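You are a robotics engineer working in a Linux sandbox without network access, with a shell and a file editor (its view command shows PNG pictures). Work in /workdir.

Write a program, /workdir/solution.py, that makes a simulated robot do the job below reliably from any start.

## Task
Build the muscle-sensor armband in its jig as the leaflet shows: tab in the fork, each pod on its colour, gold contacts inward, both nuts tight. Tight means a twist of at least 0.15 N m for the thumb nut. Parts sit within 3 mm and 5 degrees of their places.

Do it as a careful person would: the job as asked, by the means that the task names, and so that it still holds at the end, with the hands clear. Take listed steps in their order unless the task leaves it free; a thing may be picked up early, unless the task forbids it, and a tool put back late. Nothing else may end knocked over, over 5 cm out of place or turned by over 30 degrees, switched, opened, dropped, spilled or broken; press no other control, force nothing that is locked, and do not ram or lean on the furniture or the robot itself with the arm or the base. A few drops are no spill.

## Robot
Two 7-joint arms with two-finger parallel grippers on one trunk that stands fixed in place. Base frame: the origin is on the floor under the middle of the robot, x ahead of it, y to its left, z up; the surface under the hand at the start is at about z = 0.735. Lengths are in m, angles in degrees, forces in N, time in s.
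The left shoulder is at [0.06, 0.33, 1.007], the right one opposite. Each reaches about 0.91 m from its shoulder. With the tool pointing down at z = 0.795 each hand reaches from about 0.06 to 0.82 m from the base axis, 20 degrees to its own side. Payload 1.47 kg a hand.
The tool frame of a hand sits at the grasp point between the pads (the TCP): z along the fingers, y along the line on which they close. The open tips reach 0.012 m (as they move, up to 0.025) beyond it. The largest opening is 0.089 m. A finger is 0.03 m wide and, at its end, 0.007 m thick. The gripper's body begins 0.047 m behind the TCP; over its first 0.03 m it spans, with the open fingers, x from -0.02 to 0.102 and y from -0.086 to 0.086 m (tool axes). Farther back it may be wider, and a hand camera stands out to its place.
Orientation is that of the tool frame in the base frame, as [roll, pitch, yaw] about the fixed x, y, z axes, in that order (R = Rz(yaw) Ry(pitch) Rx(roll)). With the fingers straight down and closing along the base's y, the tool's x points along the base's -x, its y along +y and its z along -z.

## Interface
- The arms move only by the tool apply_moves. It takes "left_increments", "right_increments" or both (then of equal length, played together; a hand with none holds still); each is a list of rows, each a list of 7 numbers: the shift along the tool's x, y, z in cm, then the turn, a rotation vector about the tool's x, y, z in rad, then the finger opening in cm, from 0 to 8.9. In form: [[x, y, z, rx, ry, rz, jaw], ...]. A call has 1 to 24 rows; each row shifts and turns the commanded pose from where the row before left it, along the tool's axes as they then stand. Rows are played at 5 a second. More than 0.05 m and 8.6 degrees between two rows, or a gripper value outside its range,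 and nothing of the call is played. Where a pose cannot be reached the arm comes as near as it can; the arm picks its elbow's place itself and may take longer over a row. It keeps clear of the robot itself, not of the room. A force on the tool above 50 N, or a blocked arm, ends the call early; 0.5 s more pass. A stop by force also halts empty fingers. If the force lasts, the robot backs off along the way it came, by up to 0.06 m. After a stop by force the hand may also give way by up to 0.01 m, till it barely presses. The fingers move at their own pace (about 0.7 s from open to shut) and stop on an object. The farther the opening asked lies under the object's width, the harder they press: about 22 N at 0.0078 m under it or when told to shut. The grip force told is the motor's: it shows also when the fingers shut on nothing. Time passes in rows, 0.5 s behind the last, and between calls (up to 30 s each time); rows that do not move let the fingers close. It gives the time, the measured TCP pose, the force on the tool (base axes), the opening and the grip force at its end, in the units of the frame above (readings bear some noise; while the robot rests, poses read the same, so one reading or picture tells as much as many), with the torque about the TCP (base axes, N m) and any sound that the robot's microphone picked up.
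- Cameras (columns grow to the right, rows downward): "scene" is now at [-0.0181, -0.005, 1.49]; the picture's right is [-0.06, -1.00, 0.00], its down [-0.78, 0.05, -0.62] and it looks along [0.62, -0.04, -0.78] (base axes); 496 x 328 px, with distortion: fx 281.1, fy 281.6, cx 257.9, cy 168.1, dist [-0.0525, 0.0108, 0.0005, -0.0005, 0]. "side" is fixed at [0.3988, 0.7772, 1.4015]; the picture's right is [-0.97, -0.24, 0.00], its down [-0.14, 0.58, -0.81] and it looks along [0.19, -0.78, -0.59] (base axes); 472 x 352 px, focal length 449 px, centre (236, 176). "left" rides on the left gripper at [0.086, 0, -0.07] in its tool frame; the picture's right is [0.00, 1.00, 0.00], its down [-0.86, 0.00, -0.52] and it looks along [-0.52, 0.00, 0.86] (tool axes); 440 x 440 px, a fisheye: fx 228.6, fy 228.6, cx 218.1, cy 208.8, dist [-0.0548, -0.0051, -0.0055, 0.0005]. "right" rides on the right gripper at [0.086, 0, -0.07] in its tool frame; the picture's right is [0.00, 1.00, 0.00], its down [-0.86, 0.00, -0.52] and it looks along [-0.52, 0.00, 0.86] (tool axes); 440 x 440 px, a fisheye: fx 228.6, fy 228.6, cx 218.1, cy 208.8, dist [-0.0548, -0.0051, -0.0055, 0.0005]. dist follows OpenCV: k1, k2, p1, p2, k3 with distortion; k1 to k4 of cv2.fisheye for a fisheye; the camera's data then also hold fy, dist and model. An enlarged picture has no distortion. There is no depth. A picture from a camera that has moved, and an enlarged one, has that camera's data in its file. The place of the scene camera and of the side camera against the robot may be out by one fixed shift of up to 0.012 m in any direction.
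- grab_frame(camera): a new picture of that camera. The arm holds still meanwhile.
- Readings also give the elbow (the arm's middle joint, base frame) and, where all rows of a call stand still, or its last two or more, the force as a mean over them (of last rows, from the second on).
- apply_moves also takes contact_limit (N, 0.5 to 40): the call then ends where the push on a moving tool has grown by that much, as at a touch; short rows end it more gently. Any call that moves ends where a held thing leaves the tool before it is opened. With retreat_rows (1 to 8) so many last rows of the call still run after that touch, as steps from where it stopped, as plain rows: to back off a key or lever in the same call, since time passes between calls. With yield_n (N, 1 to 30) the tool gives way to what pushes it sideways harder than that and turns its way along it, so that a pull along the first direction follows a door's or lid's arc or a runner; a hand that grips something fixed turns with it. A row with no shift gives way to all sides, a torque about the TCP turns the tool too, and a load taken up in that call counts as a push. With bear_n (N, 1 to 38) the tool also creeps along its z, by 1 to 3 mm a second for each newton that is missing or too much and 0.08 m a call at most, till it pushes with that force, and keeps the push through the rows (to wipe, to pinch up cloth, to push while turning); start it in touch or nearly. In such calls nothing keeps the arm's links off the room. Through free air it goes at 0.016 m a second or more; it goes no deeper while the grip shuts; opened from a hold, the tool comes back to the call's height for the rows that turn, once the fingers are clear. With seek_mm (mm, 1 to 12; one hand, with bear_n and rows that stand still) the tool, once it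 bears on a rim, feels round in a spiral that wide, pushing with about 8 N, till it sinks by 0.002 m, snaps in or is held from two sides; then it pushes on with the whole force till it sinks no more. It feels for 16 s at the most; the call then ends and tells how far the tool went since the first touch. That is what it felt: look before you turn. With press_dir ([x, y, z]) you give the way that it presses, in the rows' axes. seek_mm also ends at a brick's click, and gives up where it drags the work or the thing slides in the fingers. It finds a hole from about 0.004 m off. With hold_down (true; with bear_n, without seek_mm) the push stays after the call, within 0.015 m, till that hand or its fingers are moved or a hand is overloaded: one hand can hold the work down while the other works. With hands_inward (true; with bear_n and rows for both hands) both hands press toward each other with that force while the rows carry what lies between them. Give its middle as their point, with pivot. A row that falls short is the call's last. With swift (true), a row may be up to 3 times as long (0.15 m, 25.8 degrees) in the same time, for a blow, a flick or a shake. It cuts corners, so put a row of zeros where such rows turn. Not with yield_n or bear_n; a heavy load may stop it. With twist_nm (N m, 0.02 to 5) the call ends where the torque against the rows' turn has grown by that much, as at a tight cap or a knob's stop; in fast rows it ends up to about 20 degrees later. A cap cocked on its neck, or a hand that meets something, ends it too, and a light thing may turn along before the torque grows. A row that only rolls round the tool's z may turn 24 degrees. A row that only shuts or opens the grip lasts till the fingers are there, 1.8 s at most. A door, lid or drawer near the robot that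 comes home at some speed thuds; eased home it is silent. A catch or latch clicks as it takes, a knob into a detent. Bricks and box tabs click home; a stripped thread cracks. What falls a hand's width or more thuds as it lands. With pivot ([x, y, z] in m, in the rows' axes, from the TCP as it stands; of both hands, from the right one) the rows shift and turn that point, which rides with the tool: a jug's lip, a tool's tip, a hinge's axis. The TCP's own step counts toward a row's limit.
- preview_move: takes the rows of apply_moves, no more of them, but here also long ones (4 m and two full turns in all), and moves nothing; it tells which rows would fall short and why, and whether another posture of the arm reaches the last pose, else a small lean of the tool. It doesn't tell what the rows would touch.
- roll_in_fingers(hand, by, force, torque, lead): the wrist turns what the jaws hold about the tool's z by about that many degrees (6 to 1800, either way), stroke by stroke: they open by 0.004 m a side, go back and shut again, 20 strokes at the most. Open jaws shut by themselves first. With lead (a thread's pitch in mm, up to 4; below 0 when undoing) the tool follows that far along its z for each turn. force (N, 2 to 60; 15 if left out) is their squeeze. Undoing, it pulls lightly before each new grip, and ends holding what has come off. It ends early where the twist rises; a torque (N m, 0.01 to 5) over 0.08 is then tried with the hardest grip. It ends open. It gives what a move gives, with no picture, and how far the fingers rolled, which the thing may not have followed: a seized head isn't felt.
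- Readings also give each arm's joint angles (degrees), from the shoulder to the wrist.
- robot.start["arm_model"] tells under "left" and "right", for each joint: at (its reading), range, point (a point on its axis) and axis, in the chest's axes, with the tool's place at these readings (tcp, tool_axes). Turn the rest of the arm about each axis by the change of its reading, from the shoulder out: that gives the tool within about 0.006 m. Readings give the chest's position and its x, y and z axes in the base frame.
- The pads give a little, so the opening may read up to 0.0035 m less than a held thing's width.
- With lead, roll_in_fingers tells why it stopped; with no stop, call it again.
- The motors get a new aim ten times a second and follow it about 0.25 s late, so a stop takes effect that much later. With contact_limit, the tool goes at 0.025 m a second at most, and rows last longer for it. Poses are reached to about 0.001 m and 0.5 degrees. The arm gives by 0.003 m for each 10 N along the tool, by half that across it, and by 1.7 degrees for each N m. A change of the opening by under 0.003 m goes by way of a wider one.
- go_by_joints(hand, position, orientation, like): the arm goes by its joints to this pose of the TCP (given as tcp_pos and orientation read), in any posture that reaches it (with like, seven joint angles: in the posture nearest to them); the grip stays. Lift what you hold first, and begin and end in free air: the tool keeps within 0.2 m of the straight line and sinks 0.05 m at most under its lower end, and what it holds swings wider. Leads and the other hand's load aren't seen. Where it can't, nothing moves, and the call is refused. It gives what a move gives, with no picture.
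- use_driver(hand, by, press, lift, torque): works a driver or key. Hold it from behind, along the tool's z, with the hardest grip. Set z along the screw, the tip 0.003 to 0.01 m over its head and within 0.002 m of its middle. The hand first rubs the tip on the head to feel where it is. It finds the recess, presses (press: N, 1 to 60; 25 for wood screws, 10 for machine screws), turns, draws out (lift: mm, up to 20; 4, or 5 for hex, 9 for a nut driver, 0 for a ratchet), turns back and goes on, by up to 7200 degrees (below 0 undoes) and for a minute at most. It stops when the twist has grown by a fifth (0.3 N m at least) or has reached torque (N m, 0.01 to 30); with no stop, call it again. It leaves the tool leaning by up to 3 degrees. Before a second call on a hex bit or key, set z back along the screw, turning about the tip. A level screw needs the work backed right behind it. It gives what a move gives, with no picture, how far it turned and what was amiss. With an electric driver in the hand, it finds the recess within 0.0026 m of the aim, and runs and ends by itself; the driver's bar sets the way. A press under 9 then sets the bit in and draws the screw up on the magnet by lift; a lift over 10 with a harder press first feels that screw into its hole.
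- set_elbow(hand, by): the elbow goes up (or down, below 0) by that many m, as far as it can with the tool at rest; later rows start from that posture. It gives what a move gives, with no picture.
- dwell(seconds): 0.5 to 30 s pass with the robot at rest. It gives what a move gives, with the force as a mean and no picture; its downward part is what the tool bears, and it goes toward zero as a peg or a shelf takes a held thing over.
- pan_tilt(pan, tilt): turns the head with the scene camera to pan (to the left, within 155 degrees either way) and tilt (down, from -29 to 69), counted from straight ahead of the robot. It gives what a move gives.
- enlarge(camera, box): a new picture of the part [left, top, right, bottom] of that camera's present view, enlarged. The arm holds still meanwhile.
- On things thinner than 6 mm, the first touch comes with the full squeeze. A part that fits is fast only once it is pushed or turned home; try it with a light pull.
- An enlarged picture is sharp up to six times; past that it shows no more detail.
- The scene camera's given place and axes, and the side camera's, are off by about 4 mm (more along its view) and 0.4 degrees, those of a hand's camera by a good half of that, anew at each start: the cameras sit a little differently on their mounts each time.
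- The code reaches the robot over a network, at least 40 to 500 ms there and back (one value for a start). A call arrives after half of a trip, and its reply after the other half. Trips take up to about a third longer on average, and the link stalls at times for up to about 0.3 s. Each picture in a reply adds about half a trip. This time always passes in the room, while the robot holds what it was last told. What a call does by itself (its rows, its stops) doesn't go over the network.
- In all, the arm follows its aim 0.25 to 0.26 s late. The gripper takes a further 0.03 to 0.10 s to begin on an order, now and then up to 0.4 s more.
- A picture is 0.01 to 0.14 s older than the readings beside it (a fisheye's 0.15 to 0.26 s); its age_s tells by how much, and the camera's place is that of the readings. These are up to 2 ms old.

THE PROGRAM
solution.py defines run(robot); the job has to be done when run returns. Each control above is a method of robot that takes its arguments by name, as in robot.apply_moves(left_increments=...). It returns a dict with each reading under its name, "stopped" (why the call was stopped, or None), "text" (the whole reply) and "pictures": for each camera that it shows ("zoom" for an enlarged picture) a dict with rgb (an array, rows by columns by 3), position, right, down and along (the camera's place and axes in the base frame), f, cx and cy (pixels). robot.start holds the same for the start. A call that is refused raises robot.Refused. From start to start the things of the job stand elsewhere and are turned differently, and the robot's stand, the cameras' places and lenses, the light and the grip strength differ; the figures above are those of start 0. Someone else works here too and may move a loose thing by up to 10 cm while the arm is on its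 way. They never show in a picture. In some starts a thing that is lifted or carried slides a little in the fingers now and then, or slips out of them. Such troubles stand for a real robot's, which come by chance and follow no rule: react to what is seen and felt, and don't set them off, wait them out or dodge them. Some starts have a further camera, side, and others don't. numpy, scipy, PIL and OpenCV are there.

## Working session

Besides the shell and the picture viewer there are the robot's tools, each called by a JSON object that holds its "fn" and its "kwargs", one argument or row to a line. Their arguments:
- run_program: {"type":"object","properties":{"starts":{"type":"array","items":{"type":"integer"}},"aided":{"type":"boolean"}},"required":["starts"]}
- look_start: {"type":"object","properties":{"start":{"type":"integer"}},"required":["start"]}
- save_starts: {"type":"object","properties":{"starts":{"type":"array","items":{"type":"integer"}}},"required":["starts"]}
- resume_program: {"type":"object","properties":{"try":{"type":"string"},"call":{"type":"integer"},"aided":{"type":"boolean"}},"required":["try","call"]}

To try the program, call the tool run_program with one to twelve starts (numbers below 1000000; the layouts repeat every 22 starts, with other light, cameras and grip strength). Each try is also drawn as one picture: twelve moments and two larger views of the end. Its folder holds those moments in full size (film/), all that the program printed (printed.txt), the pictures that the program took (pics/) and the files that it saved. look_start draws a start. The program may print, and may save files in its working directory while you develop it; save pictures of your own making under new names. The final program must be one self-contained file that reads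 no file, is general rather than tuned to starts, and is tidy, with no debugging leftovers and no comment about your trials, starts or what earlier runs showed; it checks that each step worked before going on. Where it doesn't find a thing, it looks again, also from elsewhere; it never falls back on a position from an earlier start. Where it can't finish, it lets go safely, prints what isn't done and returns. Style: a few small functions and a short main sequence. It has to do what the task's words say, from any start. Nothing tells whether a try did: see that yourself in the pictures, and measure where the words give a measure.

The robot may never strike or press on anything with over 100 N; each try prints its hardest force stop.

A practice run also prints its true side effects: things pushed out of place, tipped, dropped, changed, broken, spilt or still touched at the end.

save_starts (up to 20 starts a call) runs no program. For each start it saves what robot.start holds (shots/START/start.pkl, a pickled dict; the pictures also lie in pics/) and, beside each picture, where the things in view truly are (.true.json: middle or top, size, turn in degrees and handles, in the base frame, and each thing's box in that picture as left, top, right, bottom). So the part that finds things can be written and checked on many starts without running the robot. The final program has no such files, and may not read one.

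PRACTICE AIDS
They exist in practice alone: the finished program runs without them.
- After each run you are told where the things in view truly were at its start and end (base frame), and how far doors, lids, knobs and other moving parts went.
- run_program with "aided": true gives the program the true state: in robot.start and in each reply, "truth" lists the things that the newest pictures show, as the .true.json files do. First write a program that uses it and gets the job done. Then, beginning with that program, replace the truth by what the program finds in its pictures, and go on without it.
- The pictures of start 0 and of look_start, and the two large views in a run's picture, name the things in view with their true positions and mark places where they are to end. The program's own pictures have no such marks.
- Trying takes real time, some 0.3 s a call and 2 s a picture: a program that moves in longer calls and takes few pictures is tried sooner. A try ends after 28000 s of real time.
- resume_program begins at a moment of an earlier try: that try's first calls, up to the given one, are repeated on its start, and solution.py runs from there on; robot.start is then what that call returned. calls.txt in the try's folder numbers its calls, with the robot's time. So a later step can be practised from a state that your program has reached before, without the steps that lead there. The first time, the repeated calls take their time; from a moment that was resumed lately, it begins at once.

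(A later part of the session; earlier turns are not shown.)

```bash
cd /workdir && cat src/a_geometry.py src/c_robot.py
```

```text
"""Builds the muscle-sensor armband in its jig.

The parts are found by fitting their shapes to camera pictures. Each is then picked, measured in
the fingers, set in its place and looked at again. Poses are 4 x 4 matrices in the base frame.
"""
import itertools
from collections import namedtuple
from contextlib import suppress

import cv2
import numpy as np
from numpy.lib.stride_tricks import sliding_window_view
from scipy.linalg import block_diag
from scipy.spatial import cKDTree
from scipy.spatial.transform import Rotation

X, Y, Z = np.eye(3)
DOWN = np.diag([-1.0, 1, -1])
TABLE = 0.735
PLATE = 0.008
# The pods in the leaflet's order, each with the angle of its slot in the ring.
SLOTS = dict(green=144, yellow=108, orange=72, red=36, black=324, white=288, purple=252, blue=216)
PITCH_CIRCLE = 53
# A tint is log(red / green), log(blue / green) and log(brightness). Those of the COLOURS are given
# less the table's, in shade and in sheen.
TABLE_TINT = -0.25, -0.13
COLOURS = dict(
    table=[(0, 0, -0.4), (0.03, 0, 0.15)], green=[(-0.45, -0.45, -0.35), (-0.17, -0.27, 0.15)],
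    yellow=[(0.42, -1.15, 0.1), (0.38, -0.6, 0.55)], orange=[(0.85, -0.82, -0.05), (0.68, -0.38, 0.4)],
    red=[(1.25, -0.03, -0.3), (0.93, 0.05, 0.15)], black=[(0.21, 0.11, -1.1), (0.25, 0.12, -0.45)],
    white=[(0.27, 0.07, 0.35), (0.28, 0.08, 0.85)], purple=[(0.62, 0.78, -0.2), (0.52, 0.58, 0.25)],
    blue=[(-0.3, 0.6, -0.25), (-0.08, 0.48, 0.15)], teal=[(-0.6, 0.14, -0.6), (-0.45, 0.13, 0.15)],
    gold=[(0.35, -0.35, -0.45), (0.42, -0.45, 0.1)], steel=[(0.27, 0.11, 0.05), (0.27, 0.11, 0.45)],
    slate=[(0.22, 0.12, -0.6), (0.26, 0.14, 0.07)])


# ---------------------------------------------------------------- poses

def unit(v):
    return v / (np.linalg.norm(v, axis=-1, keepdims=True) + 1e-12)


def turn(vector):
    return cv2.Rodrigues(np.asarray(vector, float))[0]


def about(axis, degrees):
    return turn(axis * np.radians(degrees))


def rotvec(R):
    return Rotation.from_matrix(R).as_rotvec()


def angle(a, b):
    return np.degrees(np.arccos(np.clip(unit(a) @ unit(b), -1, 1)))


def pose(p=(0, 0, 0), R=np.eye(3)):
    T = np.eye(4)
    T[:3, :3], T[:3, 3] = R, p
    return T


def carry(T, points):
    return points @ T[:3, :3].T + T[:3, 3]


def raised(T, height):
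    return pose(height * Z) @ T


def turned(T, R, pivot):
    return pose(pivot - R @ pivot, R) @ T


inv = np.linalg.inv


# ---------------------------------------------------------------- shapes (given in mm, kept in m)

def rect(width, depth, z, x=0, y=0, radius=0):
    corners = np.array([[1, -1, 0], [1, 1, 0], [-1, 1, 0], [-1, -1, 0]])
    points = corners * [width / 2 - radius, depth / 2 - radius, 0] + [x, y, z]
    if radius:
        a = np.radians(np.arange(16) // 4 * 90 + np.arange(16) % 4 * 30 - 90)
        points = np.repeat(points, 4, 0) + radius * np.c_[np.cos(a), np.sin(a), 0 * a]
    return points


def disc(radius, z, x=0, y=0, sides=20):
    a = (np.arange(sides) + 0.5) * 2 * np.pi / sides
    return np.c_[x + radius * np.cos(a), y + radius * np.sin(a), z + 0 * a]


def hidden(points, eye, solids):
    """Which points one of the convex solids (rows of plane normal and offset) hides from the eye."""
    out = np.zeros(len(points), bool)
    for planes in solids:
        a = points @ planes[:, :3].T - planes[:, 3] + 1e-4
        b = eye @ planes[:, :3].T - planes[:, 3] + 1e-4
        t = a / np.where(a == b, -1e-12, a - b)
        out |= np.where(a > b, t, 0).max(1) < np.where(a > b, 1, t).min(1)
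    return out


def placed(solids, T):
    return [np.c_[s[:, :3] @ T[:3, :3].T, s[:, 3] + s[:, :3] @ T[:3, :3].T @ T[:3, 3]] for s in solids]


class Shape:
    """Points along a thing's edges, coloured spots on its faces, the solids that it fills, and the
    half turns after which it looks nearly the same."""

    def __init__(self, colour, pitch=1.5):
        self.colour, self.pitch = colour, pitch
        self.edges, self.spots, self.solids, self.flips = [], [], [], []

    def edge(self, a, b, normal, other, scale=0):
        """An edge between two faces. Inside the outline a blunt one shows only above some scale (px / m)."""
        n, scale = max(1, round(np.linalg.norm(b - a) / self.pitch)), scale if normal @ other > 0.6 else 0
        for t in (np.arange(n) + 0.5) / n:
            self.edges.append(np.r_[(a + t * (b - a)) / 1000, (b - a) / n / 1000, normal, other, scale])

    def paint(self, quad, colour, normal=Z):
        a, b, c, d = quad
        m, n = (round(np.linalg.norm(side) / self.pitch / 2.5 + 0.2) for side in (b - a, d - a))
        for s, t in itertools.product((np.arange(m) + 0.5) / max(m, 1), (np.arange(n) + 0.5) / max(n, 1)):
            p = (1 - t) * (a + s * (b - a)) + t * (d + s * (c - d))
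            self.spots.append(np.r_[p / 1000, normal, list(COLOURS).index(colour)])

    def mark(self, outline, colour=None, normal=Z):
        for a, b in zip(outline, np.roll(outline, -1, 0)):
            self.edge(a, b, normal, normal)
        if colour:
            self.paint(outline, colour)

    def loft(self, levels, colour=None, edges=True, solid=True, scale=np.inf):
        """A body through outlines at rising heights; clockwise outlines make a hole."""
        V = np.array(levels, float)
        W = np.roll(V, -1, 1)
        N = unit(np.cross(W[:-1] - V[:-1] + W[1:] - V[1:], V[1:] - V[:-1]))
        M = np.concatenate([0 * N[:1] - Z, N, 0 * N[:1] + Z])
        for i, k in np.ndindex(V.shape[:2]) if edges else ():
            self.edge(V[i, k], W[i, k], M[i, k], M[i + 1, k], scale)
            if i < len(N):
                self.edge(V[i, k], V[i + 1, k], N[i, k - 1], N[i, k], scale)
        for i, k in np.ndindex(N.shape[:2]) if colour else ():
            self.paint([V[i, k], W[i, k], W[i + 1, k], V[i + 1, k]], colour, N[i, k])
        if solid:
            normals = np.r_[N.reshape(-1, 3), [-Z, Z]]
            anchors = np.r_[V[:-1].reshape(-1, 3), V[[0, -1], 0]] / 1000
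            self.solids.append(np.c_[normals, (normals * anchors).sum(1)])

    def finish(self):
        self.edges, self.spots = np.array(self.edges), np.array(self.spots)
        self.cloud = np.r_[self.edges[:, :3], self.spots[:, :3]]
        self.middle = np.array([0, 0, self.cloud[:, 2].max() / 2])
        self.radius = np.linalg.norm(self.cloud - self.middle, axis=1).max()
        return self

    def seen(self, eye, scale):
        """The edge points and the spots that show from the eye; edges inside the outline count less."""
        E, S = self.edges, self.spots
        a, b = (((eye - E[:, :3]) * E[:, k:k + 3]).sum(1) > 0 for k in (6, 9))
        E = E[(a != b) | (a & b & (E[:, 12] < scale))]
        E[hidden(E[:, :3], self.middle + 9 * (self.middle - eye), self.solids), 3:6] *= 0.45
        S = S[(unit(eye - S[:, :3]) * S[:, 3:6]).sum(1) > 0.2]
        return [rows[~hidden(rows[:, :3], eye, self.solids)] for rows in (E, S)]


def pod_shape(colour):
    """A sensor pod on its foot tenon, which has the shorter chamfer; the gold contacts face -y."""
    s, r = Shape(colour), 2.05
    rounding = [(r * np.sin(a) + 0.01, r - r * np.cos(a)) for a in np.radians([0, 30, 60, 90])]
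    levels = [(c, 9.3 + h) for c, h in rounding] + [(c, 45.3 - h) for c, h in rounding[::-1]]
    s.loft([rect(26 - 2 * (r - c), 15 - 2 * (r - c), z, radius=c) for c, z in levels], colour, solid=False)
    s.loft([rect(24.8, 13.8, z) for z in (9.9, 44.7)], edges=False)
    s.loft([rect(10.6, 3.8, 0), rect(14, 8, 3), rect(14, 8, 9.3)], scale=2500)
    s.loft([rect(14, 8, 45.3), rect(14, 8, 49.2), rect(10.2, 4.6, 54)], scale=2500)
    for end in (-1, 1):
        s.paint(rect(22, 11, 27.3 + 18 * end), colour, end * Z)
        s.loft([rect(14.2, 8.2, z + 20.5 * end) for z in (24.8, 29.8)], colour, edges=False, solid=False)
    for z in (17.3, 27.2, 37.1):
        s.loft([rect(17.5, 2.5, z + h, y=-7.75) for h in (-2.8, 2.8)], 'gold')
    s.flips = [turned(np.eye(4), about(axis, 180), 0.0273 * Z) for axis in (Y, Z, X)]
    return s.finish()


def band_shape(colour):
    """The ten-sided band that both rings are made of."""
    s = Shape(colour, 2)
    outer, inner = ([disc(r / np.cos(np.pi / 10), z, sides=10) for z in (0, 10)] for r in (62, 44))
    s.loft(outer, solid=False)
    s.loft([level[::-1] for level in inner], colour, solid=False)
    for k in range(10):
        s.loft([[o[k - 1], o[k], i[k], i[k - 1]] for o, i in zip(outer, inner)], edges=False)
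        s.paint(rect(16, 6, 10, x=56) @ about(Z, 36 * k + 18).T, colour)
    for a in SLOTS.values():
        s.mark(rect(8.5, 14.6, 10, x=PITCH_CIRCLE) @ about(Z, a).T)
    return s


def pod_ring_shape():
    """The pod ring with its studs along x and its tab toward -y."""
    s = band_shape('slate')
    for (colour, a), x in itertools.product(SLOTS.items(), (46.15, 59.35)):
        s.mark(rect(4.1, 24, 10.2, x=x) @ about(Z, a).T, colour)
    s.loft([rect(16, 17, z, y=-72.5) for z in (0, 10)])
    for x in (-PITCH_CIRCLE, PITCH_CIRCLE):
        s.loft([disc(5, z, x, sides=12) for z in (10, 46.5)])
        s.loft([disc(r, z, x, sides=10) for r, z in ((2.45, 46.5), (2.45, 64.5), (1.45, 65.5))])
    return s.finish()


def top_ring_shape():
    s = band_shape('teal')
    for x in (-PITCH_CIRCLE, PITCH_CIRCLE):
        s.mark(disc(3.1, 10, x, sides=12))
    return s.finish()


def nut_shape():
    s = Shape('white', 1)
    s.loft([disc(6.8, 0), disc(6.8, 4.8)])
    s.loft([disc(10.9, 4.8), disc(10.9, 13.1), disc(10.15, 14)], 'white')
    s.mark(disc(10.15, 14))
    s.mark(disc(2.85, 14))
    s.mark(disc(2.85, 0), normal=-Z)
    for a in range(0, 360, 60):
        s.paint(rect(4, 4, 14, x=7) @ about(Z, a).T, 'white')
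        s.paint(rect(3.5, 3.5, 0, x=4.8) @ about(Z, a).T, 'white', -Z)
    s.flips = [turned(np.eye(4), about(Y, 180), 0.007 * Z)]
    return s.finish()


def jig_shape():
    """The jig's plate with its pins, its fork toward -y and its label, and the two racks beside it."""
    s = Shape('steel', 3)
    s.loft([rect(169, 179.2, z, y=-10) for z in (0, 8)])
    s.paint(rect(160, 160, 8, y=-4), 'steel')
    s.mark(rect(76, 10, 8.2, y=-91.2), 'white')
    for a in range(0, 360, 72):
        x, y, _ = about(Z, a) @ X * 39.6
        s.loft([disc(4, 8, x, y, 12), disc(4, 15.1, x, y, 12), disc(1.85, 18, x, y, 12)])
    for side in (-1, 1):
        s.loft([rect(7.75 - c, 11.7 - c, z, 12.35 * side, -73.5) for c, z in ((0, 8), (0, 14.9), (2.4, 18.3))])
        s.loft([rect(219, 44.2, z, 225 * side, 85) for z in (0, 8)])
        s.loft([rect(179.5, 22, z, 225 * side, 85) for z in (8, 18.3)])
        s.paint(rect(176, 20, 18.3, 225 * side, 85), 'white')
    return s.finish()


def leaflet_shape():
    """The leaflet's board, leaning back toward +y from its foot."""
    s = Shape('white', 4)
    s.loft([rect(418, 4, 0, y=2), rect(418, 4, 265, y=145)], 'white')
    return s.finish()


# ---------------------------------------------------------------- the robot

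class Trouble(Exception):
    """A step did not work out."""


class Link:
    """Calls the robot's controls and keeps its newest readings."""

    def __init__(self, robot):
        self.robot, self.now = robot, dict(robot.start)

    def __call__(self, control, **arguments):
        try:
            reply = getattr(self.robot, control)(**arguments)
        except self.robot.Refused as refusal:
            raise Trouble(f'{control} was refused: {refusal}')
        self.now.update(reply)
        return reply


class Camera:
    def __init__(self, link, name):
        self.link, self.name, self.mount, self.cast = link, name, np.eye(4), TABLE_TINT
        self.lens = link.robot.start['pictures'][name]

    def look(self, told, points, hands=(), tiles=(1, 1)):
        """An enlarged view of the points, from the pose that the camera is told to have."""
        lens, tiles = self.lens, np.array(tiles)
        K = np.array([[lens['f'], 0, lens['cx']], [0, lens['fy'], lens['cy']], [0, 0, 1]])
        model, size = cv2.fisheye if lens['model'] == 'fisheye' else cv2, np.array(lens['rgb'].shape[1::-1])
        ahead = np.maximum(carry(inv(told @ self.mount), points), [-9, -9, 0.02])
        ahead = np.clip(ahead / ahead[:, 2:], -1, 1)
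        uv = model.projectPoints(ahead[:, None], np.zeros(3), np.zeros(3), K, lens['dist'])[0][:, 0]
        low, high = np.clip([uv.min(0), uv.max(0)], 0.05 * size, 0.95 * size)
        pitch = (high - low) / (tiles + 0.15)
        half = size * np.clip((1.15 * pitch / size).max(), 1 / 6, 0.9) / 2
        middles = [np.clip(low + (np.add(k, 0.575)) * pitch, half, size - 1 - half) for k in np.ndindex(*tiles)]
        boxes = [np.r_[m - half, m + half].round().astype(int).tolist() for m in middles]
        pictures = [self.link('enlarge', camera=self.name, box=box)['pictures']['zoom'] for box in boxes]
        return stitch(self, pictures, hands)


def hand_boxes(gap):
    """The gripper as boxes in the tool frame, each with its x, y and z range: fingers first, camera last."""
    g, boxes = gap * 500, []
    for a, b, *z in ((0, 7, 13, 25), (0, 14, -15, 13), (-4, 18, -25, -15), (-4, 33, -35, -25), (-4, 55, -47, -35)):
        boxes += [(-15.5, 15.5, g + a, g + b, *z), (-15.5, 15.5, -g - b, -g - a, *z)]
    boxes += [(-22, 32, -65, 65, -78, -47), (-60, 60, -65, 65, -300, -78), (32, 102, -25, 25, -110, -52)]
    return np.reshape(boxes, (-1, 3, 2)) / 1000


def clearance(boxes, T, cloud):
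    """How far boxes at the pose T stay from a cloud of points, up to 2 cm; below 0 they overlap."""
    points = carry(inv(T), cloud)
    points = points[((points > boxes[..., 0].min(0) - 0.02) & (points < boxes[..., 1].max(0) + 0.02)).all(1)]
    return (np.abs(points[:, None] - boxes.mean(2)) - np.diff(boxes)[..., 0] / 2).max(2).min(initial=0.02)


def lowest(boxes, T):
    return T[2, 3] + (boxes * T[2, :3, None]).min(2).sum(1).min()


def distance(A, B):
    """How far apart two poses are, in mm and in degrees."""
    return 1000 * np.linalg.norm(A[:3, 3] - B[:3, 3]), np.degrees(np.linalg.norm(rotvec(A[:3, :3] @ B[:3, :3].T)))


class Arm:
    def __init__(self, link, name):
        self.link, self.name, self.side = link, name, 1 if name == 'left' else -1
        model, chest = link.now['arm_model'][name], pose(link.now['chest position'], np.array(link.now['chest axes']).T)
        self.at, self.limits = np.radians(model['at']), np.radians(model['range'])
        self.points, self.axes = carry(chest, np.array(model['point'])), unit(np.array(model['axis']) @ chest[:3, :3].T)
        self.tool, self.shoulder = chest @ pose(model['tcp'], np.array(model['tool_axes']).T), self.points[0]
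        self.camera, self.aim, self.jaw, self.load = Camera(link, name), self.pose, 0.089, None
        self.eye = inv(self.pose) @ picture_pose(self.camera.lens)
        self.home = pose([0.27, 0.06 + 0.39 * self.side, 1.02], about(X, 180))

    def read(self, reading):
        return self.link.now[f'{self.name}_{reading}']

    @property
    def pose(self):
        return pose(self.read('tcp_pos'), Rotation.from_euler('xyz', self.read('orientation'), degrees=True).as_matrix())

    def look(self, points):
        """An enlarged view of the points, taken once the arm has settled."""
        self.link('dwell', seconds=1)
        return self.camera.look(self.pose @ self.eye, points, self.solids())

    def solids(self):
        """The fingers and the gripper's body, which may hide things from a camera."""
        normals = np.r_[-np.eye(3), np.eye(3)]
        boxes = hand_boxes(self.read('finger_gap'))[:-2]
        return placed([np.c_[normals, np.r_[-box[:, 0], box[:, 1]]] for box in boxes], self.pose)

    def forward(self, q):
        """The tool's pose at these joint angles, and how each joint moves it."""
        T, points, axes = np.eye(4), [], []
        for axis, point, change in zip(self.axes, self.points, q - self.at):
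            points.append(carry(T, point))
            axes.append(T[:3, :3] @ axis)
            T = T @ turned(np.eye(4), turn(axis * change), point)
        T = T @ self.tool
        return T, np.c_[np.cross(axes, T[:3, 3] - np.array(points)), 0.3 * np.array(axes)].T

    def spare(self, T):
        """How much farther the arm could stretch at this pose of the tool."""
        wrist = carry(inv(T), self.shoulder) + 0.247 * Z
        return 0.646 - np.hypot(np.hypot(*wrist[:2]) - 0.076, wrist[2])

    def within_reach(self, T):
        while self.spare(T) < 0 and np.linalg.norm((T[:3, 3] - self.shoulder)[:2]) > 0.3:
            T = pose(unit(self.shoulder - T[:3, 3]) * [0.002, 0.002, 0]) @ T
        return T

    def posture(self, T):
        """Joint angles for a pose, with the elbow up and no joint near its end, or None."""
        out = T[:3, 3] - 0.2 * T[:3, 2] - self.shoulder
        q, free = np.r_[-self.side * np.arctan2(out[1], out[0]), np.radians([25, 0, 95, 0, 60, 0])], [0, 1, 3, 4, 5, 6]
        R = self.forward(q)[0][:3, :3].T @ T[:3, :3]
        q[6] = -self.side * np.arctan2(R[1, 0] - R[0, 1], R[0, 0] + R[1, 1])
        for _ in range(40):
            now, J = self.forward(q)
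            J, miss = J[:, free], np.r_[(T - now)[:3, 3], 0.3 * rotvec(T[:3, :3] @ now[:3, :3].T)]
            if np.linalg.norm(miss) < 5e-4:
                q = (q + np.pi) % (2 * np.pi) - np.pi
                return q if np.all(np.abs(q - self.limits.mean(1)) < np.diff(self.limits)[:, 0] / 2 - 0.1) else None
            step = J.T @ np.linalg.solve(J @ J.T + (1e-6 + 0.02 * miss @ miss) * np.eye(6), miss)
            q[free] += step * min(1, 0.5 / np.abs(step).max())
        return None

    def move(self, *path, step=0.045, **options):
        """Moves the tool straight from pose to pose. Tells whether it got there."""
        rows, way = [], unit((path[-1] - (self.aim, *path)[-2])[:3, 3])
        for T in path:
            change = inv(self.aim) @ T
            shift, spin, self.aim = change[:3, 3], rotvec(change[:3, :3]), T
            n = int(max(np.linalg.norm(shift) / step, np.linalg.norm(spin) / 0.14)) + 1
            rows += [np.r_[turn(-spin * k / n) @ shift * 100 / n, spin / n, self.jaw * 100].tolist() for k in range(n)]
        stopped = any(self.link('apply_moves', **{f'{self.name}_increments': rows[k:k + 24]}, **options)['stopped']
                      for k in range(0, len(rows), 24))
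        if stopped and 'contact_limit' in options:
            self.aim = pose(way * (way @ (self.pose - self.aim)[:3, 3])) @ self.aim
        astray = max(distance(self.pose, self.aim)) > 3.5
        if astray:
            self.aim = self.pose
        return not (stopped or astray)

    def correct(self):
        """Has the next move make up for most of what the tool is off its aim."""
        self.aim = pose(0.7 * (self.pose - self.aim)[:3, 3]) @ self.aim

    def set_jaw(self, opening):
        self.jaw = float(np.clip(opening, 0, 0.089))
        self.move(self.aim)

    def holds_something(self):
        return self.read('finger_gap') > self.jaw + 0.003 and self.read('grasp_force') > 5

    def jump(self, T):
        """Goes to a pose by the joints, which keeps the elbow upright, or else along that way in rows."""
        q, euler = self.posture(T), Rotation.from_matrix(T[:3, :3]).as_euler('xyz', degrees=True)
        if q is not None:
            with suppress(Trouble):
                stopped = self.link('go_by_joints', hand=self.name, position=T[:3, 3].tolist(),
                                    orientation=euler.tolist(), like=np.degrees(q).tolist())['stopped']
                self.aim = self.pose if stopped else T
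                return not stopped
        _, passed = self.route(self.aim, T, 0) or ([], [])
        return self.move(*passed[1:-1], T, step=0.02)

    def route(self, A, B, splits=2):
        """The stops of a way by the joints, enough that it neither sags nor swings wide, and the poses passed."""
        q0, q1 = self.posture(A), self.posture(B)
        if q0 is None or q1 is None:
            return None
        count = int(max(distance(A, B)[0] / 25, np.abs(q1 - q0).max() / 0.12)) + 3
        passed = [self.forward(q)[0] for q in np.linspace(q0, q1, count)]
        line, track = np.linspace(A[:3, 3], B[:3, 3], count), np.array(passed)[:, :3, 3]
        if splits and (track[:, 2].min() < line[:, 2].min() - 0.015 or np.linalg.norm(track - line, axis=1).max() > 0.15):
            middle = self.within_reach(pose(line[count // 2], passed[count // 2][:3, :3]))
            first, second = self.route(A, middle, splits - 1), self.route(middle, B, splits - 1)
            if first and second:
                return first[0] + second[0], first[1] + second[1]
        return [B], passed

    def travel(self, T, cloud, load=()):
        """Goes through the air to a pose. It sets out and arrives as much higher and farther back as
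        keeps hand and load clear of the cloud."""
        start, boxes = self.aim, np.array([*hand_boxes(max(self.jaw, self.read('finger_gap'))), *load])
        room = min(0.012, clearance(boxes, start, cloud), clearance(boxes, T, cloud)) - 0.003
        low, best = min(lowest(boxes, start), lowest(boxes, T)) - 0.005, (-np.inf, start, [T])
        detours = [pose([-back, 0, up]) for back, up in ((0, 0), (0, 0.02), (0.03, 0.02), (0.07, 0.04), (0.13, 0.06))]
        for i, k in sorted(np.ndindex(5, 5), key=sum):
            A, B = self.within_reach(detours[i] @ start), self.within_reach(detours[k] @ T)
            stops, passed = self.route(A, B) or ([], [])
            margin = min((min(clearance(boxes, P, cloud) - room, lowest(boxes, P) - low) for P in passed), default=-np.inf)
            best = max(best, (margin, A, stops), key=lambda way: way[0])
            if margin > 0:
                break
        for go, P in ((self.move, best[1]), *((self.jump, P) for P in best[2]), (self.move, T)):
            if max(distance(self.aim, P)) > 0.3 and not go(P):
                raise Trouble(f'the {self.name} arm was stopped on its way')
```

```bash
cd /workdir && cat src/d_cell.py
```

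```text
# ---------------------------------------------------------------- the parts and where they are

UPRIGHT = [np.eye(3)]
POD_RESTS = UPRIGHT + [about(X, 90) @ about(Z, a) for a in (0, 90, 180, 270)]
NUT_RESTS = [about(Y, a) for a in (0, 90, 180)]
Grip = namedtuple('Grip', 'pose width cost')
Goal = namedtuple('Goal', 'pose cost lean seat')


def grips_round(point, widths, yaws, tilts, holds):
    """Grips from all sides. A hold is how far a point lies from the finger tips and aside (mm), and its cost."""
    for yaw, tilt, (depth, aside, cost) in itertools.product(yaws, tilts, holds):
        R = about(Z, yaw) @ DOWN @ about(Y, tilt)
        yield Grip(pose((point + R @ [aside, 0, depth - 25]) / 1000, R), widths[yaw % 180 > 0], cost)


def pod_grips():
    holds = (11, 0, 0), (11, 4, 1.3), (11, -4, 1.3), (4, 0, 1.2), (0, 7, 4), (0, -7, 4), (-3, 0, 12)
    return grips_round([0, -0.8, 36], (0.0168, 0.026), range(0, 360, 90), range(-105, 106, 15), holds)


def nut_grips():
    holds = (5.5, 0, 0), (2, 0, 6), (2.5, 8, 3), (2.5, -8, 3), (-1, 7, 12), (-1, -7, 12)
    return grips_round([0, 0, 9.5], (0.0218, 0.0218), range(0, 360, 30), range(-180, 180, 15), holds)


def band_grips():
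    """Across a ring's band at one of its slots."""
    for yaw, flip, tilt in itertools.product(SLOTS.values(), (90, 270), range(-30, 31, 15)):
        R = about(Z, yaw + flip) @ DOWN @ about(Y, tilt)
        T = pose(about(Z, yaw) @ X * PITCH_CIRCLE / 1000 - R @ [-0.008 * np.sign(R[2, 0].round(3)), 0, 0.025], R)
        yield Grip(raised(T, 0.0025 - lowest(hand_boxes(0.0185), T)), 0.0185, abs(tilt) / 5)


class Thing:
    """A shape with its pose as far as known, and the grade of the picture that gave it."""

    def __init__(self, name, shape, grips=(), seats=(), entry=0, lean=1, yaws=(0,), rests=UPRIGHT, screwed=False):
        self.name, self.shape, self.grips, self.seats, self.screwed = name, shape, list(grips), seats, screwed
        self.entry, self.lean, self.yaws, self.rests, self.small = entry, lean, yaws, rests, shape.radius < 0.04
        self.pose, self.grade, self.done, self.pushes, self.misses = None, 0, False, 0, 0
        self.last_at, self.not_at, self.last_overview = [], [], None

    @property
    def middle(self):
        return carry(self.pose, self.shape.middle)

    @property
    def cloud(self):
        return carry(self.pose, self.shape.cloud)

    def surroundings(self, margin):
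        return (self.cloud[::9, None] + margin * np.r_[np.eye(3), -np.eye(3)]).reshape(-1, 3)

    def sits_at(self, T, above=0):
        """Whether the thing is in this pose, or no more than so much above it."""
        off, axes = self.middle - carry(T, self.shape.middle), [2] if self.screwed else [0, 2]
        return np.linalg.norm(off - np.clip(off[2], 0, above) * Z) < 0.0025 and \
            all(angle(self.pose[:3, k], T[:3, k]) < 0.15 / self.shape.radius for k in axes)

    def lose(self):
        if self.grade > SURE:
            self.last_at = [self.middle]
        self.pose, self.grade, self.done = None, 0, False


def armband():
    """The parts in the leaflet's order. Their seats are given from the pod ring's place."""
    def seat(a, z, yaw):
        return pose(about(Z, a) @ X * PITCH_CIRCLE / 1000 + z * Z, about(Z, yaw))
    studs = [seat(a, 0.0565, yaw) for a in (0, 180) for yaw in range(0, 360, 30)]
    return [
        Thing('pod ring', pod_ring_shape(), band_grips(), [np.eye(4)], 0.014, yaws=range(0, 360, 6)),
        *(Thing(f'{colour} pod', pod_shape(colour), pod_grips(), [seat(a, 0.0007, a - 90)], 0.013, 9,
                range(0, 360, 15), POD_RESTS) for colour, a in SLOTS.items()),
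        Thing('top ring', top_ring_shape(), band_grips(), [pose(0.0465 * Z, about(Z, a)) for a in (0, 180)], 0.023,
              yaws=range(0, 180, 6)),
        *(Thing(f'{which} nut', nut_shape(), nut_grips(), studs, 0.013, 1, range(0, 360, 15), NUT_RESTS, True)
          for which in ('first', 'second'))]


class Cell:
    """The robot, and what it knows of the things on the table."""

    def __init__(self, robot):
        self.link = Link(robot)
        self.arms, self.head = [Arm(self.link, name) for name in ('left', 'right')], Camera(self.link, 'scene')
        self.jig, self.leaflet, self.parts = Thing('jig', jig_shape()), Thing('leaflet', leaflet_shape()), armband()
        self.ring, self.floor, self.head_pose, self.overview = self.parts[0], TABLE, None, None
        self.wall = self.clutter = np.zeros((0, 3))

    def known(self, but=None):
        return [t for t in (self.jig, self.leaflet, *self.parts) if t.pose is not None and t is not but]

    def cloud(self, but=None):
        return np.concatenate([self.wall, *(t.cloud for t in self.known(but))])

    def blockers(self, but=None):
        return [s for t in self.known(but) for s in placed(t.shape.solids, t.pose)]

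    def park(self, arm):
        if max(distance(arm.pose, arm.home)) > 15:
            arm.travel(arm.home, self.cloud())

    def go(self, arm, T):
        """Takes an empty hand to a pose, the other one out of its way."""
        self.park(self.arms[arm is self.arms[0]])
        arm.travel(T, self.cloud())

    def look_over_table(self):
        for arm in self.arms:
            self.park(arm)
        corners = np.array([[0.33, 0.6, TABLE], [0.33, -0.5, TABLE], [1, 0.1, TABLE + 0.05]])
        self.overview = self.head.look(self.head_pose, corners, [s for arm in self.arms for s in arm.solids()], (3, 2))
        return self.overview

    def poses_to_look_from(self, arm, point, range_):
        """Poses of a hand, all round a point, from which its camera looks at that point."""
        cloud, out = np.r_[self.cloud(), self.clutter], unit(np.cross(point - arm.shoulder, Z))
        for lean, yaw in itertools.product((0, 15, 30, 45), range(0, 360, 30)):
            R = about(out, lean) @ about(Z, yaw) @ DOWN
            T = pose(point - R @ carry(arm.eye, range_ * Z), R)
            if arm.spare(T) > 0.01 and lowest(hand_boxes(0.089), T) > self.floor + 0.095 \
                    and clearance(hand_boxes(0.089), T, cloud) > 0.019 and arm.posture(T) is not None:
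                yield T

    def tour(self, arm, point, count):
        """Takes a hand to so many poses, as unlike as can be, from which it looks at a point."""
        poses, used = list(self.poses_to_look_from(arm, point, 0.26)), []
        for _ in range(min(count, len(poses))):
            used.append(max(poses, key=lambda T: min((distance(T, U)[1] for U in used), default=0)
                            - angle(T[:3, 2], -Z) / 3))
            self.go(arm, used[-1])
            yield

    def nearest_arm(self, point):
        return min(self.arms, key=lambda arm: np.linalg.norm(arm.shoulder - point))

    def two_views(self, arm, points):
        """Views of the points from a little to the left and to the right of where a hand is, and so
        far back that the fingers do not hide them."""
        here, views = arm.aim, []
        back = np.clip(0.024 - (carry(inv(here), points) @ [1, 0, 0.75]).min(), 0, 0.03)
        for side in (-0.04, 0.04):
            T = here @ pose([-back, side, 0])
            T = arm.within_reach(raised(T, max(0, (here - T)[2, 3])))
            ways = (T, arm.within_reach(here @ pose(side * Y)))
            arm.move(next((T for T in ways if clearance(hand_boxes(arm.jaw), T, self.cloud()) > 0.005), here), step=0.02)
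            views.append(arm.look(points))
        return views

    def seats(self, part):
        """The poses in which a part belongs in the armband."""
        base = self.ring.pose if self.ring.done else raised(self.jig.pose, PLATE)
        taken = [p for p in self.parts if p.done and p is not part and p.screwed]
        return [base @ seat for seat in part.seats if not any(p.sits_at(base @ seat) for p in taken)]

    def rest_poses(self, part, place):
        """How a part may rest at a place: on the table, on the jig's plate or on what is built there."""
        x, y, _ = carry(inv(self.jig.pose), place)
        heights = [PLATE * (max(abs(x), abs(y + 0.01)) < 0.087)]
        if self.ring.done and np.hypot(x, y) < 0.06 + part.shape.radius and part.shape.colour in ('teal', 'white'):
            heights.append(0.062)
        return [T for h in heights for T in resting(part.shape, place, self.floor + h, part.rests, part.yaws)]

    def may_be_at(self, part, place):
        taken = [t.middle for t in self.known(part) if t.grade > SURE and t.small and part.small]
        return np.linalg.norm((place - self.nearest_arm(place).shoulder)[:2]) < 0.92 and \
            all(np.linalg.norm(place - p) > 0.014 for p in taken + part.not_at)

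    def buried(self, part, match):
        """Whether a match puts a small part into the table or a fixture."""
        middle = carry(match.pose, part.shape.middle)
        solids = [s for t in (self.jig, self.leaflet) for s in placed(t.shape.solids, t.pose)]
        return part.small and (middle[2] < self.floor or hidden(middle[None], middle + Z, solids)[0])

    def trust(self, part, match):
        """A match's grade, less if it lies on clutter. It is nil if the part cannot be there, or if the
        match was to be seen already while the part was elsewhere."""
        middle, eye = carry(match.pose, part.shape.middle), self.overview.pose[:3, 3]
        view, place = part.last_overview or (None, middle)
        if self.buried(part, match) or not self.may_be_at(part, middle) or np.linalg.norm(middle - place) > 0.025 \
                and best_match([view], part.shape, [match.pose], ON_FLOOR).grade > 0.8 * match.grade:
            return 0
        behind = eye + (middle - eye) * (TABLE - eye[2]) / (middle - eye)[2]
        return match.grade - 0.25 * any(np.linalg.norm((self.clutter - behind)[:, :2], axis=1) < 0.012)

    def search(self, view, part):
        """Looks all over a view for a part and keeps the best place for it."""
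        eye, blockers = view.pose[:3, 3], self.blockers(part)
        places = (p for p in likely_places(view, part.shape)
                  if self.may_be_at(part, p) and not hidden(p[None] + PLATE * Z, eye, [*blockers, *view.hands])[0])
        for place in itertools.chain(part.last_at, places):
            guesses = self.rest_poses(part, place)
            if view.holds(view.project(carry(guesses[0], part.shape.middle))):
                match = locate([view], part.shape, guesses, 0.03, ON_FLOOR, blockers, 3)
                grade = self.trust(part, match) if match.grade > part.grade else 0
                if grade > max(part.grade, POOR):
                    part.pose, part.grade = match.pose, grade
            if part.grade > SURE:
                break

    def survey(self):
        """Sees whether the loose parts are still where they were, and seeks those that are not."""
        view = self.look_over_table()
        loose = sorted((p for p in self.parts if not p.done), key=lambda p: (p.small, p.shape.colour == 'white'))
        for part in (p for p in loose if p.pose is not None):
            match = locate([view], part.shape, [part.pose], 0.003, ON_FLOOR, self.blockers(part), also=[part.pose])
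            if match.grade > FAIR and part.grade > SURE:
                part.last_overview = view, part.middle
            elif match.grade < 0.35 and view.outline(part.shape, part.pose, self.blockers(part))[2] > 0.5:
                part.lose()
        for part in (p for p in loose if p.pose is None):
            self.search(view, part)
            if part.grade > SURE:
                part.last_overview = view, part.middle

    def inspect(self, arm, part):
        """Finds the exact pose of a part that a hand is above. Tells whether it is there."""
        sure, expected = part.grade > SURE, part.middle
        for _ in range(2):
            place, views = part.middle, self.two_views(arm, part.surroundings(0.014))
            seats = [T for T in self.seats(part) if np.linalg.norm(carry(T, part.shape.middle) - place) < 0.03]
            match = recognise(views, part.shape, [part.pose, *seats[:2]], [part.pose, *self.rest_poses(part, place)],
                              self.blockers(part))
            found = carry(match.pose, part.shape.middle)
            if match.grade < 0.4 or np.linalg.norm(found - place) < 0.012:
                break
            part.pose = match.pose
        likely = not part.small or sure and np.linalg.norm(found - expected) < 0.005
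        if match.grade < (0.42 if likely else 0.55) or self.buried(part, match):
            part.not_at.append(place)
            part.lose()
            return False
        part.pose, part.grade, part.last_at, part.not_at = match.pose, 1, [], []
        if part.screwed and angle(match.pose[:3, 2], Z) > 10:
            part.pose = match.pose @ pose(R=about(Z, np.degrees(np.arctan2(match.pose[2, 1], match.pose[2, 0]))))
        return True

    def confirm(self, part):
        """Takes a closer look at where a part seems to be."""
        if part.pose is None:
            return False
        arm = self.nearest_arm(part.middle)
        for _ in self.tour(arm, part.middle, 1):
            return self.inspect(arm, part)
        part.not_at.append(part.middle)
        part.lose()
        return False

    def views_all_over(self, first):
        """Views by the hands' cameras of these places and of the jig, then of the table round it. The
        head's view comes after each lot."""
        around = [self.jig.middle + [x, y, 0] for x in (0.08, -0.2) for y in (0.25, -0.25)]
        for points in ([*first, self.jig.middle], around):
            for point in points:
                arm, point = self.nearest_arm(point), np.r_[point[:2], self.floor + 0.02]
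                for _ in self.tour(arm, point, 2):
                    yield arm.look(point + disc(0.14, 0))
            yield self.overview

    def seek(self, part):
        """Makes sure of a part that the head's camera does not show well. Tells whether it was found."""
        views = self.views_all_over(part.last_at)
        while not self.confirm(part):
            view = next(views, None)
            if view is None:
                part.not_at = []
                return False
            self.search(view, part)
        return True

    def find_parts(self, wanted):
        """Makes sure of the loose parts. One that was sought in vain is sought again when it is wanted."""
        self.survey()
        for part in self.parts:
            if part.done:
                part.last_overview = None
            elif part.grade < CERTAIN and (part is wanted or not part.misses):
                part.misses += not self.seek(part)

    def find_jig(self):
        """The jig's pose as the head's camera shows it, and that pose brought to the table's height."""
        view, shape = self.look_over_table(), self.jig.shape
        for place in itertools.islice(likely_places(view, shape), 4):
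            guesses = [pose([*place[:2], TABLE + h], about(Z, a)) for h in (-0.016, 0, 0.016) for a in range(-110, -69, 2)]
            seen, _, grade = locate([view], shape, guesses, 0.06, slack(20, [0.4, 0.4, 5]), tries=2)
            if grade > 0.45:
                eye, ray = view.pose[:3, 3], (seen - view.pose)[:3, 3]
                yaw = np.degrees(np.arctan2(seen[1, 0], seen[0, 0]))
                return seen, pose(eye + ray * (TABLE - eye[2]) / ray[2], about(Z, yaw))
        raise Trouble('the jig is not to be seen')

    def find_obstacles(self):
        """Finds the leaflet, the wall at the table's right edge, and other bulky things on the table."""
        behind = self.jig.pose @ pose(0.16 * Y)
        view = self.head.look(self.head_pose, carry(behind, 1.3 * self.leaflet.shape.cloud - 0.05 * Y))
        guesses = [behind @ pose(R=about(Z, a)) for a in range(-10, 11, 2)]
        found = locate([view], self.leaflet.shape, guesses, 0.08, slack([20, 20, 0.1], [0.2, 0.2, 5]), tries=2).pose
        self.leaflet.pose, view = found @ pose(-0.004 * Y), self.overview
        grid, table = table_map(view, 'table')
        edge = grid[np.argmax((table[:, 25:125] > 0.5).mean(1) > 0.3), 0, 1]
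        self.wall = np.mgrid[0.2:1:0.02, edge:edge + 0.01, TABLE:TABLE + 0.4:0.02].reshape(3, -1).T
        covered = hidden(grid.reshape(-1, 3), view.pose[:3, 3], [*self.blockers(), *view.hands]).reshape(table.shape)
        other = np.uint8((table < 0.5) & view.holds(view.project(grid)) & ~covered)
        bulky = grid[::3, ::3][cv2.morphologyEx(other, cv2.MORPH_OPEN, np.ones((12, 12)))[::3, ::3] > 0]
        self.clutter = np.concatenate([bulky + height * Z for height in (0.02, 0.05, 0.08, 0.11, 0.14)])

    def calibrate(self, arm, count, play):
        """Fits the jig's pose and the mount of a hand's camera to views from several sides."""
        jig, views, blockers = self.jig, [], self.blockers(self.jig)
        for _ in self.tour(arm, jig.middle, count):
            views += self.two_views(arm, carry(jig.pose, rect(210, 210, 8, y=-10) / 1000))
        if not views:
            raise Trouble(f'the {arm.name} camera cannot get to the jig')
        jig.pose = align(views, jig.shape, jig.pose, play, blockers)
        if np.mean([judge(view, jig.shape, jig.pose, blockers)[1] for view in views]) < POOR:
            raise Trouble(f'the {arm.name} camera does not show the jig as it should')

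    def set_up(self, pan, tilt):
        """Turns the head, finds the jig and the obstacles, and brings the three cameras into line on the jig."""
        for arm in self.arms:
            arm.jump(arm.home)
            arm.camera.mount = self.head.mount = np.eye(4)
        self.link('pan_tilt', pan=pan, tilt=tilt)
        self.head_pose = picture_pose(self.link('grab_frame', camera='scene')['pictures']['scene'])
        seen, self.jig.pose = self.find_jig()
        self.head.mount = inv(self.head_pose) @ self.jig.pose @ inv(seen) @ self.head_pose
        self.find_obstacles()
        near, leaflet = self.nearest_arm(self.jig.middle), inv(self.jig.pose) @ self.leaflet.pose
        self.calibrate(near, 3, slack([20, 20, 0.2], [0.005, 0.005, 2]))
        self.leaflet.pose, self.floor = self.jig.pose @ leaflet, self.jig.pose[2, 3]
        self.head.mount = inv(self.head_pose) @ self.jig.pose @ inv(seen) @ self.head_pose
        self.calibrate(self.arms[near is self.arms[0]], 2, slack(0, 0))
```

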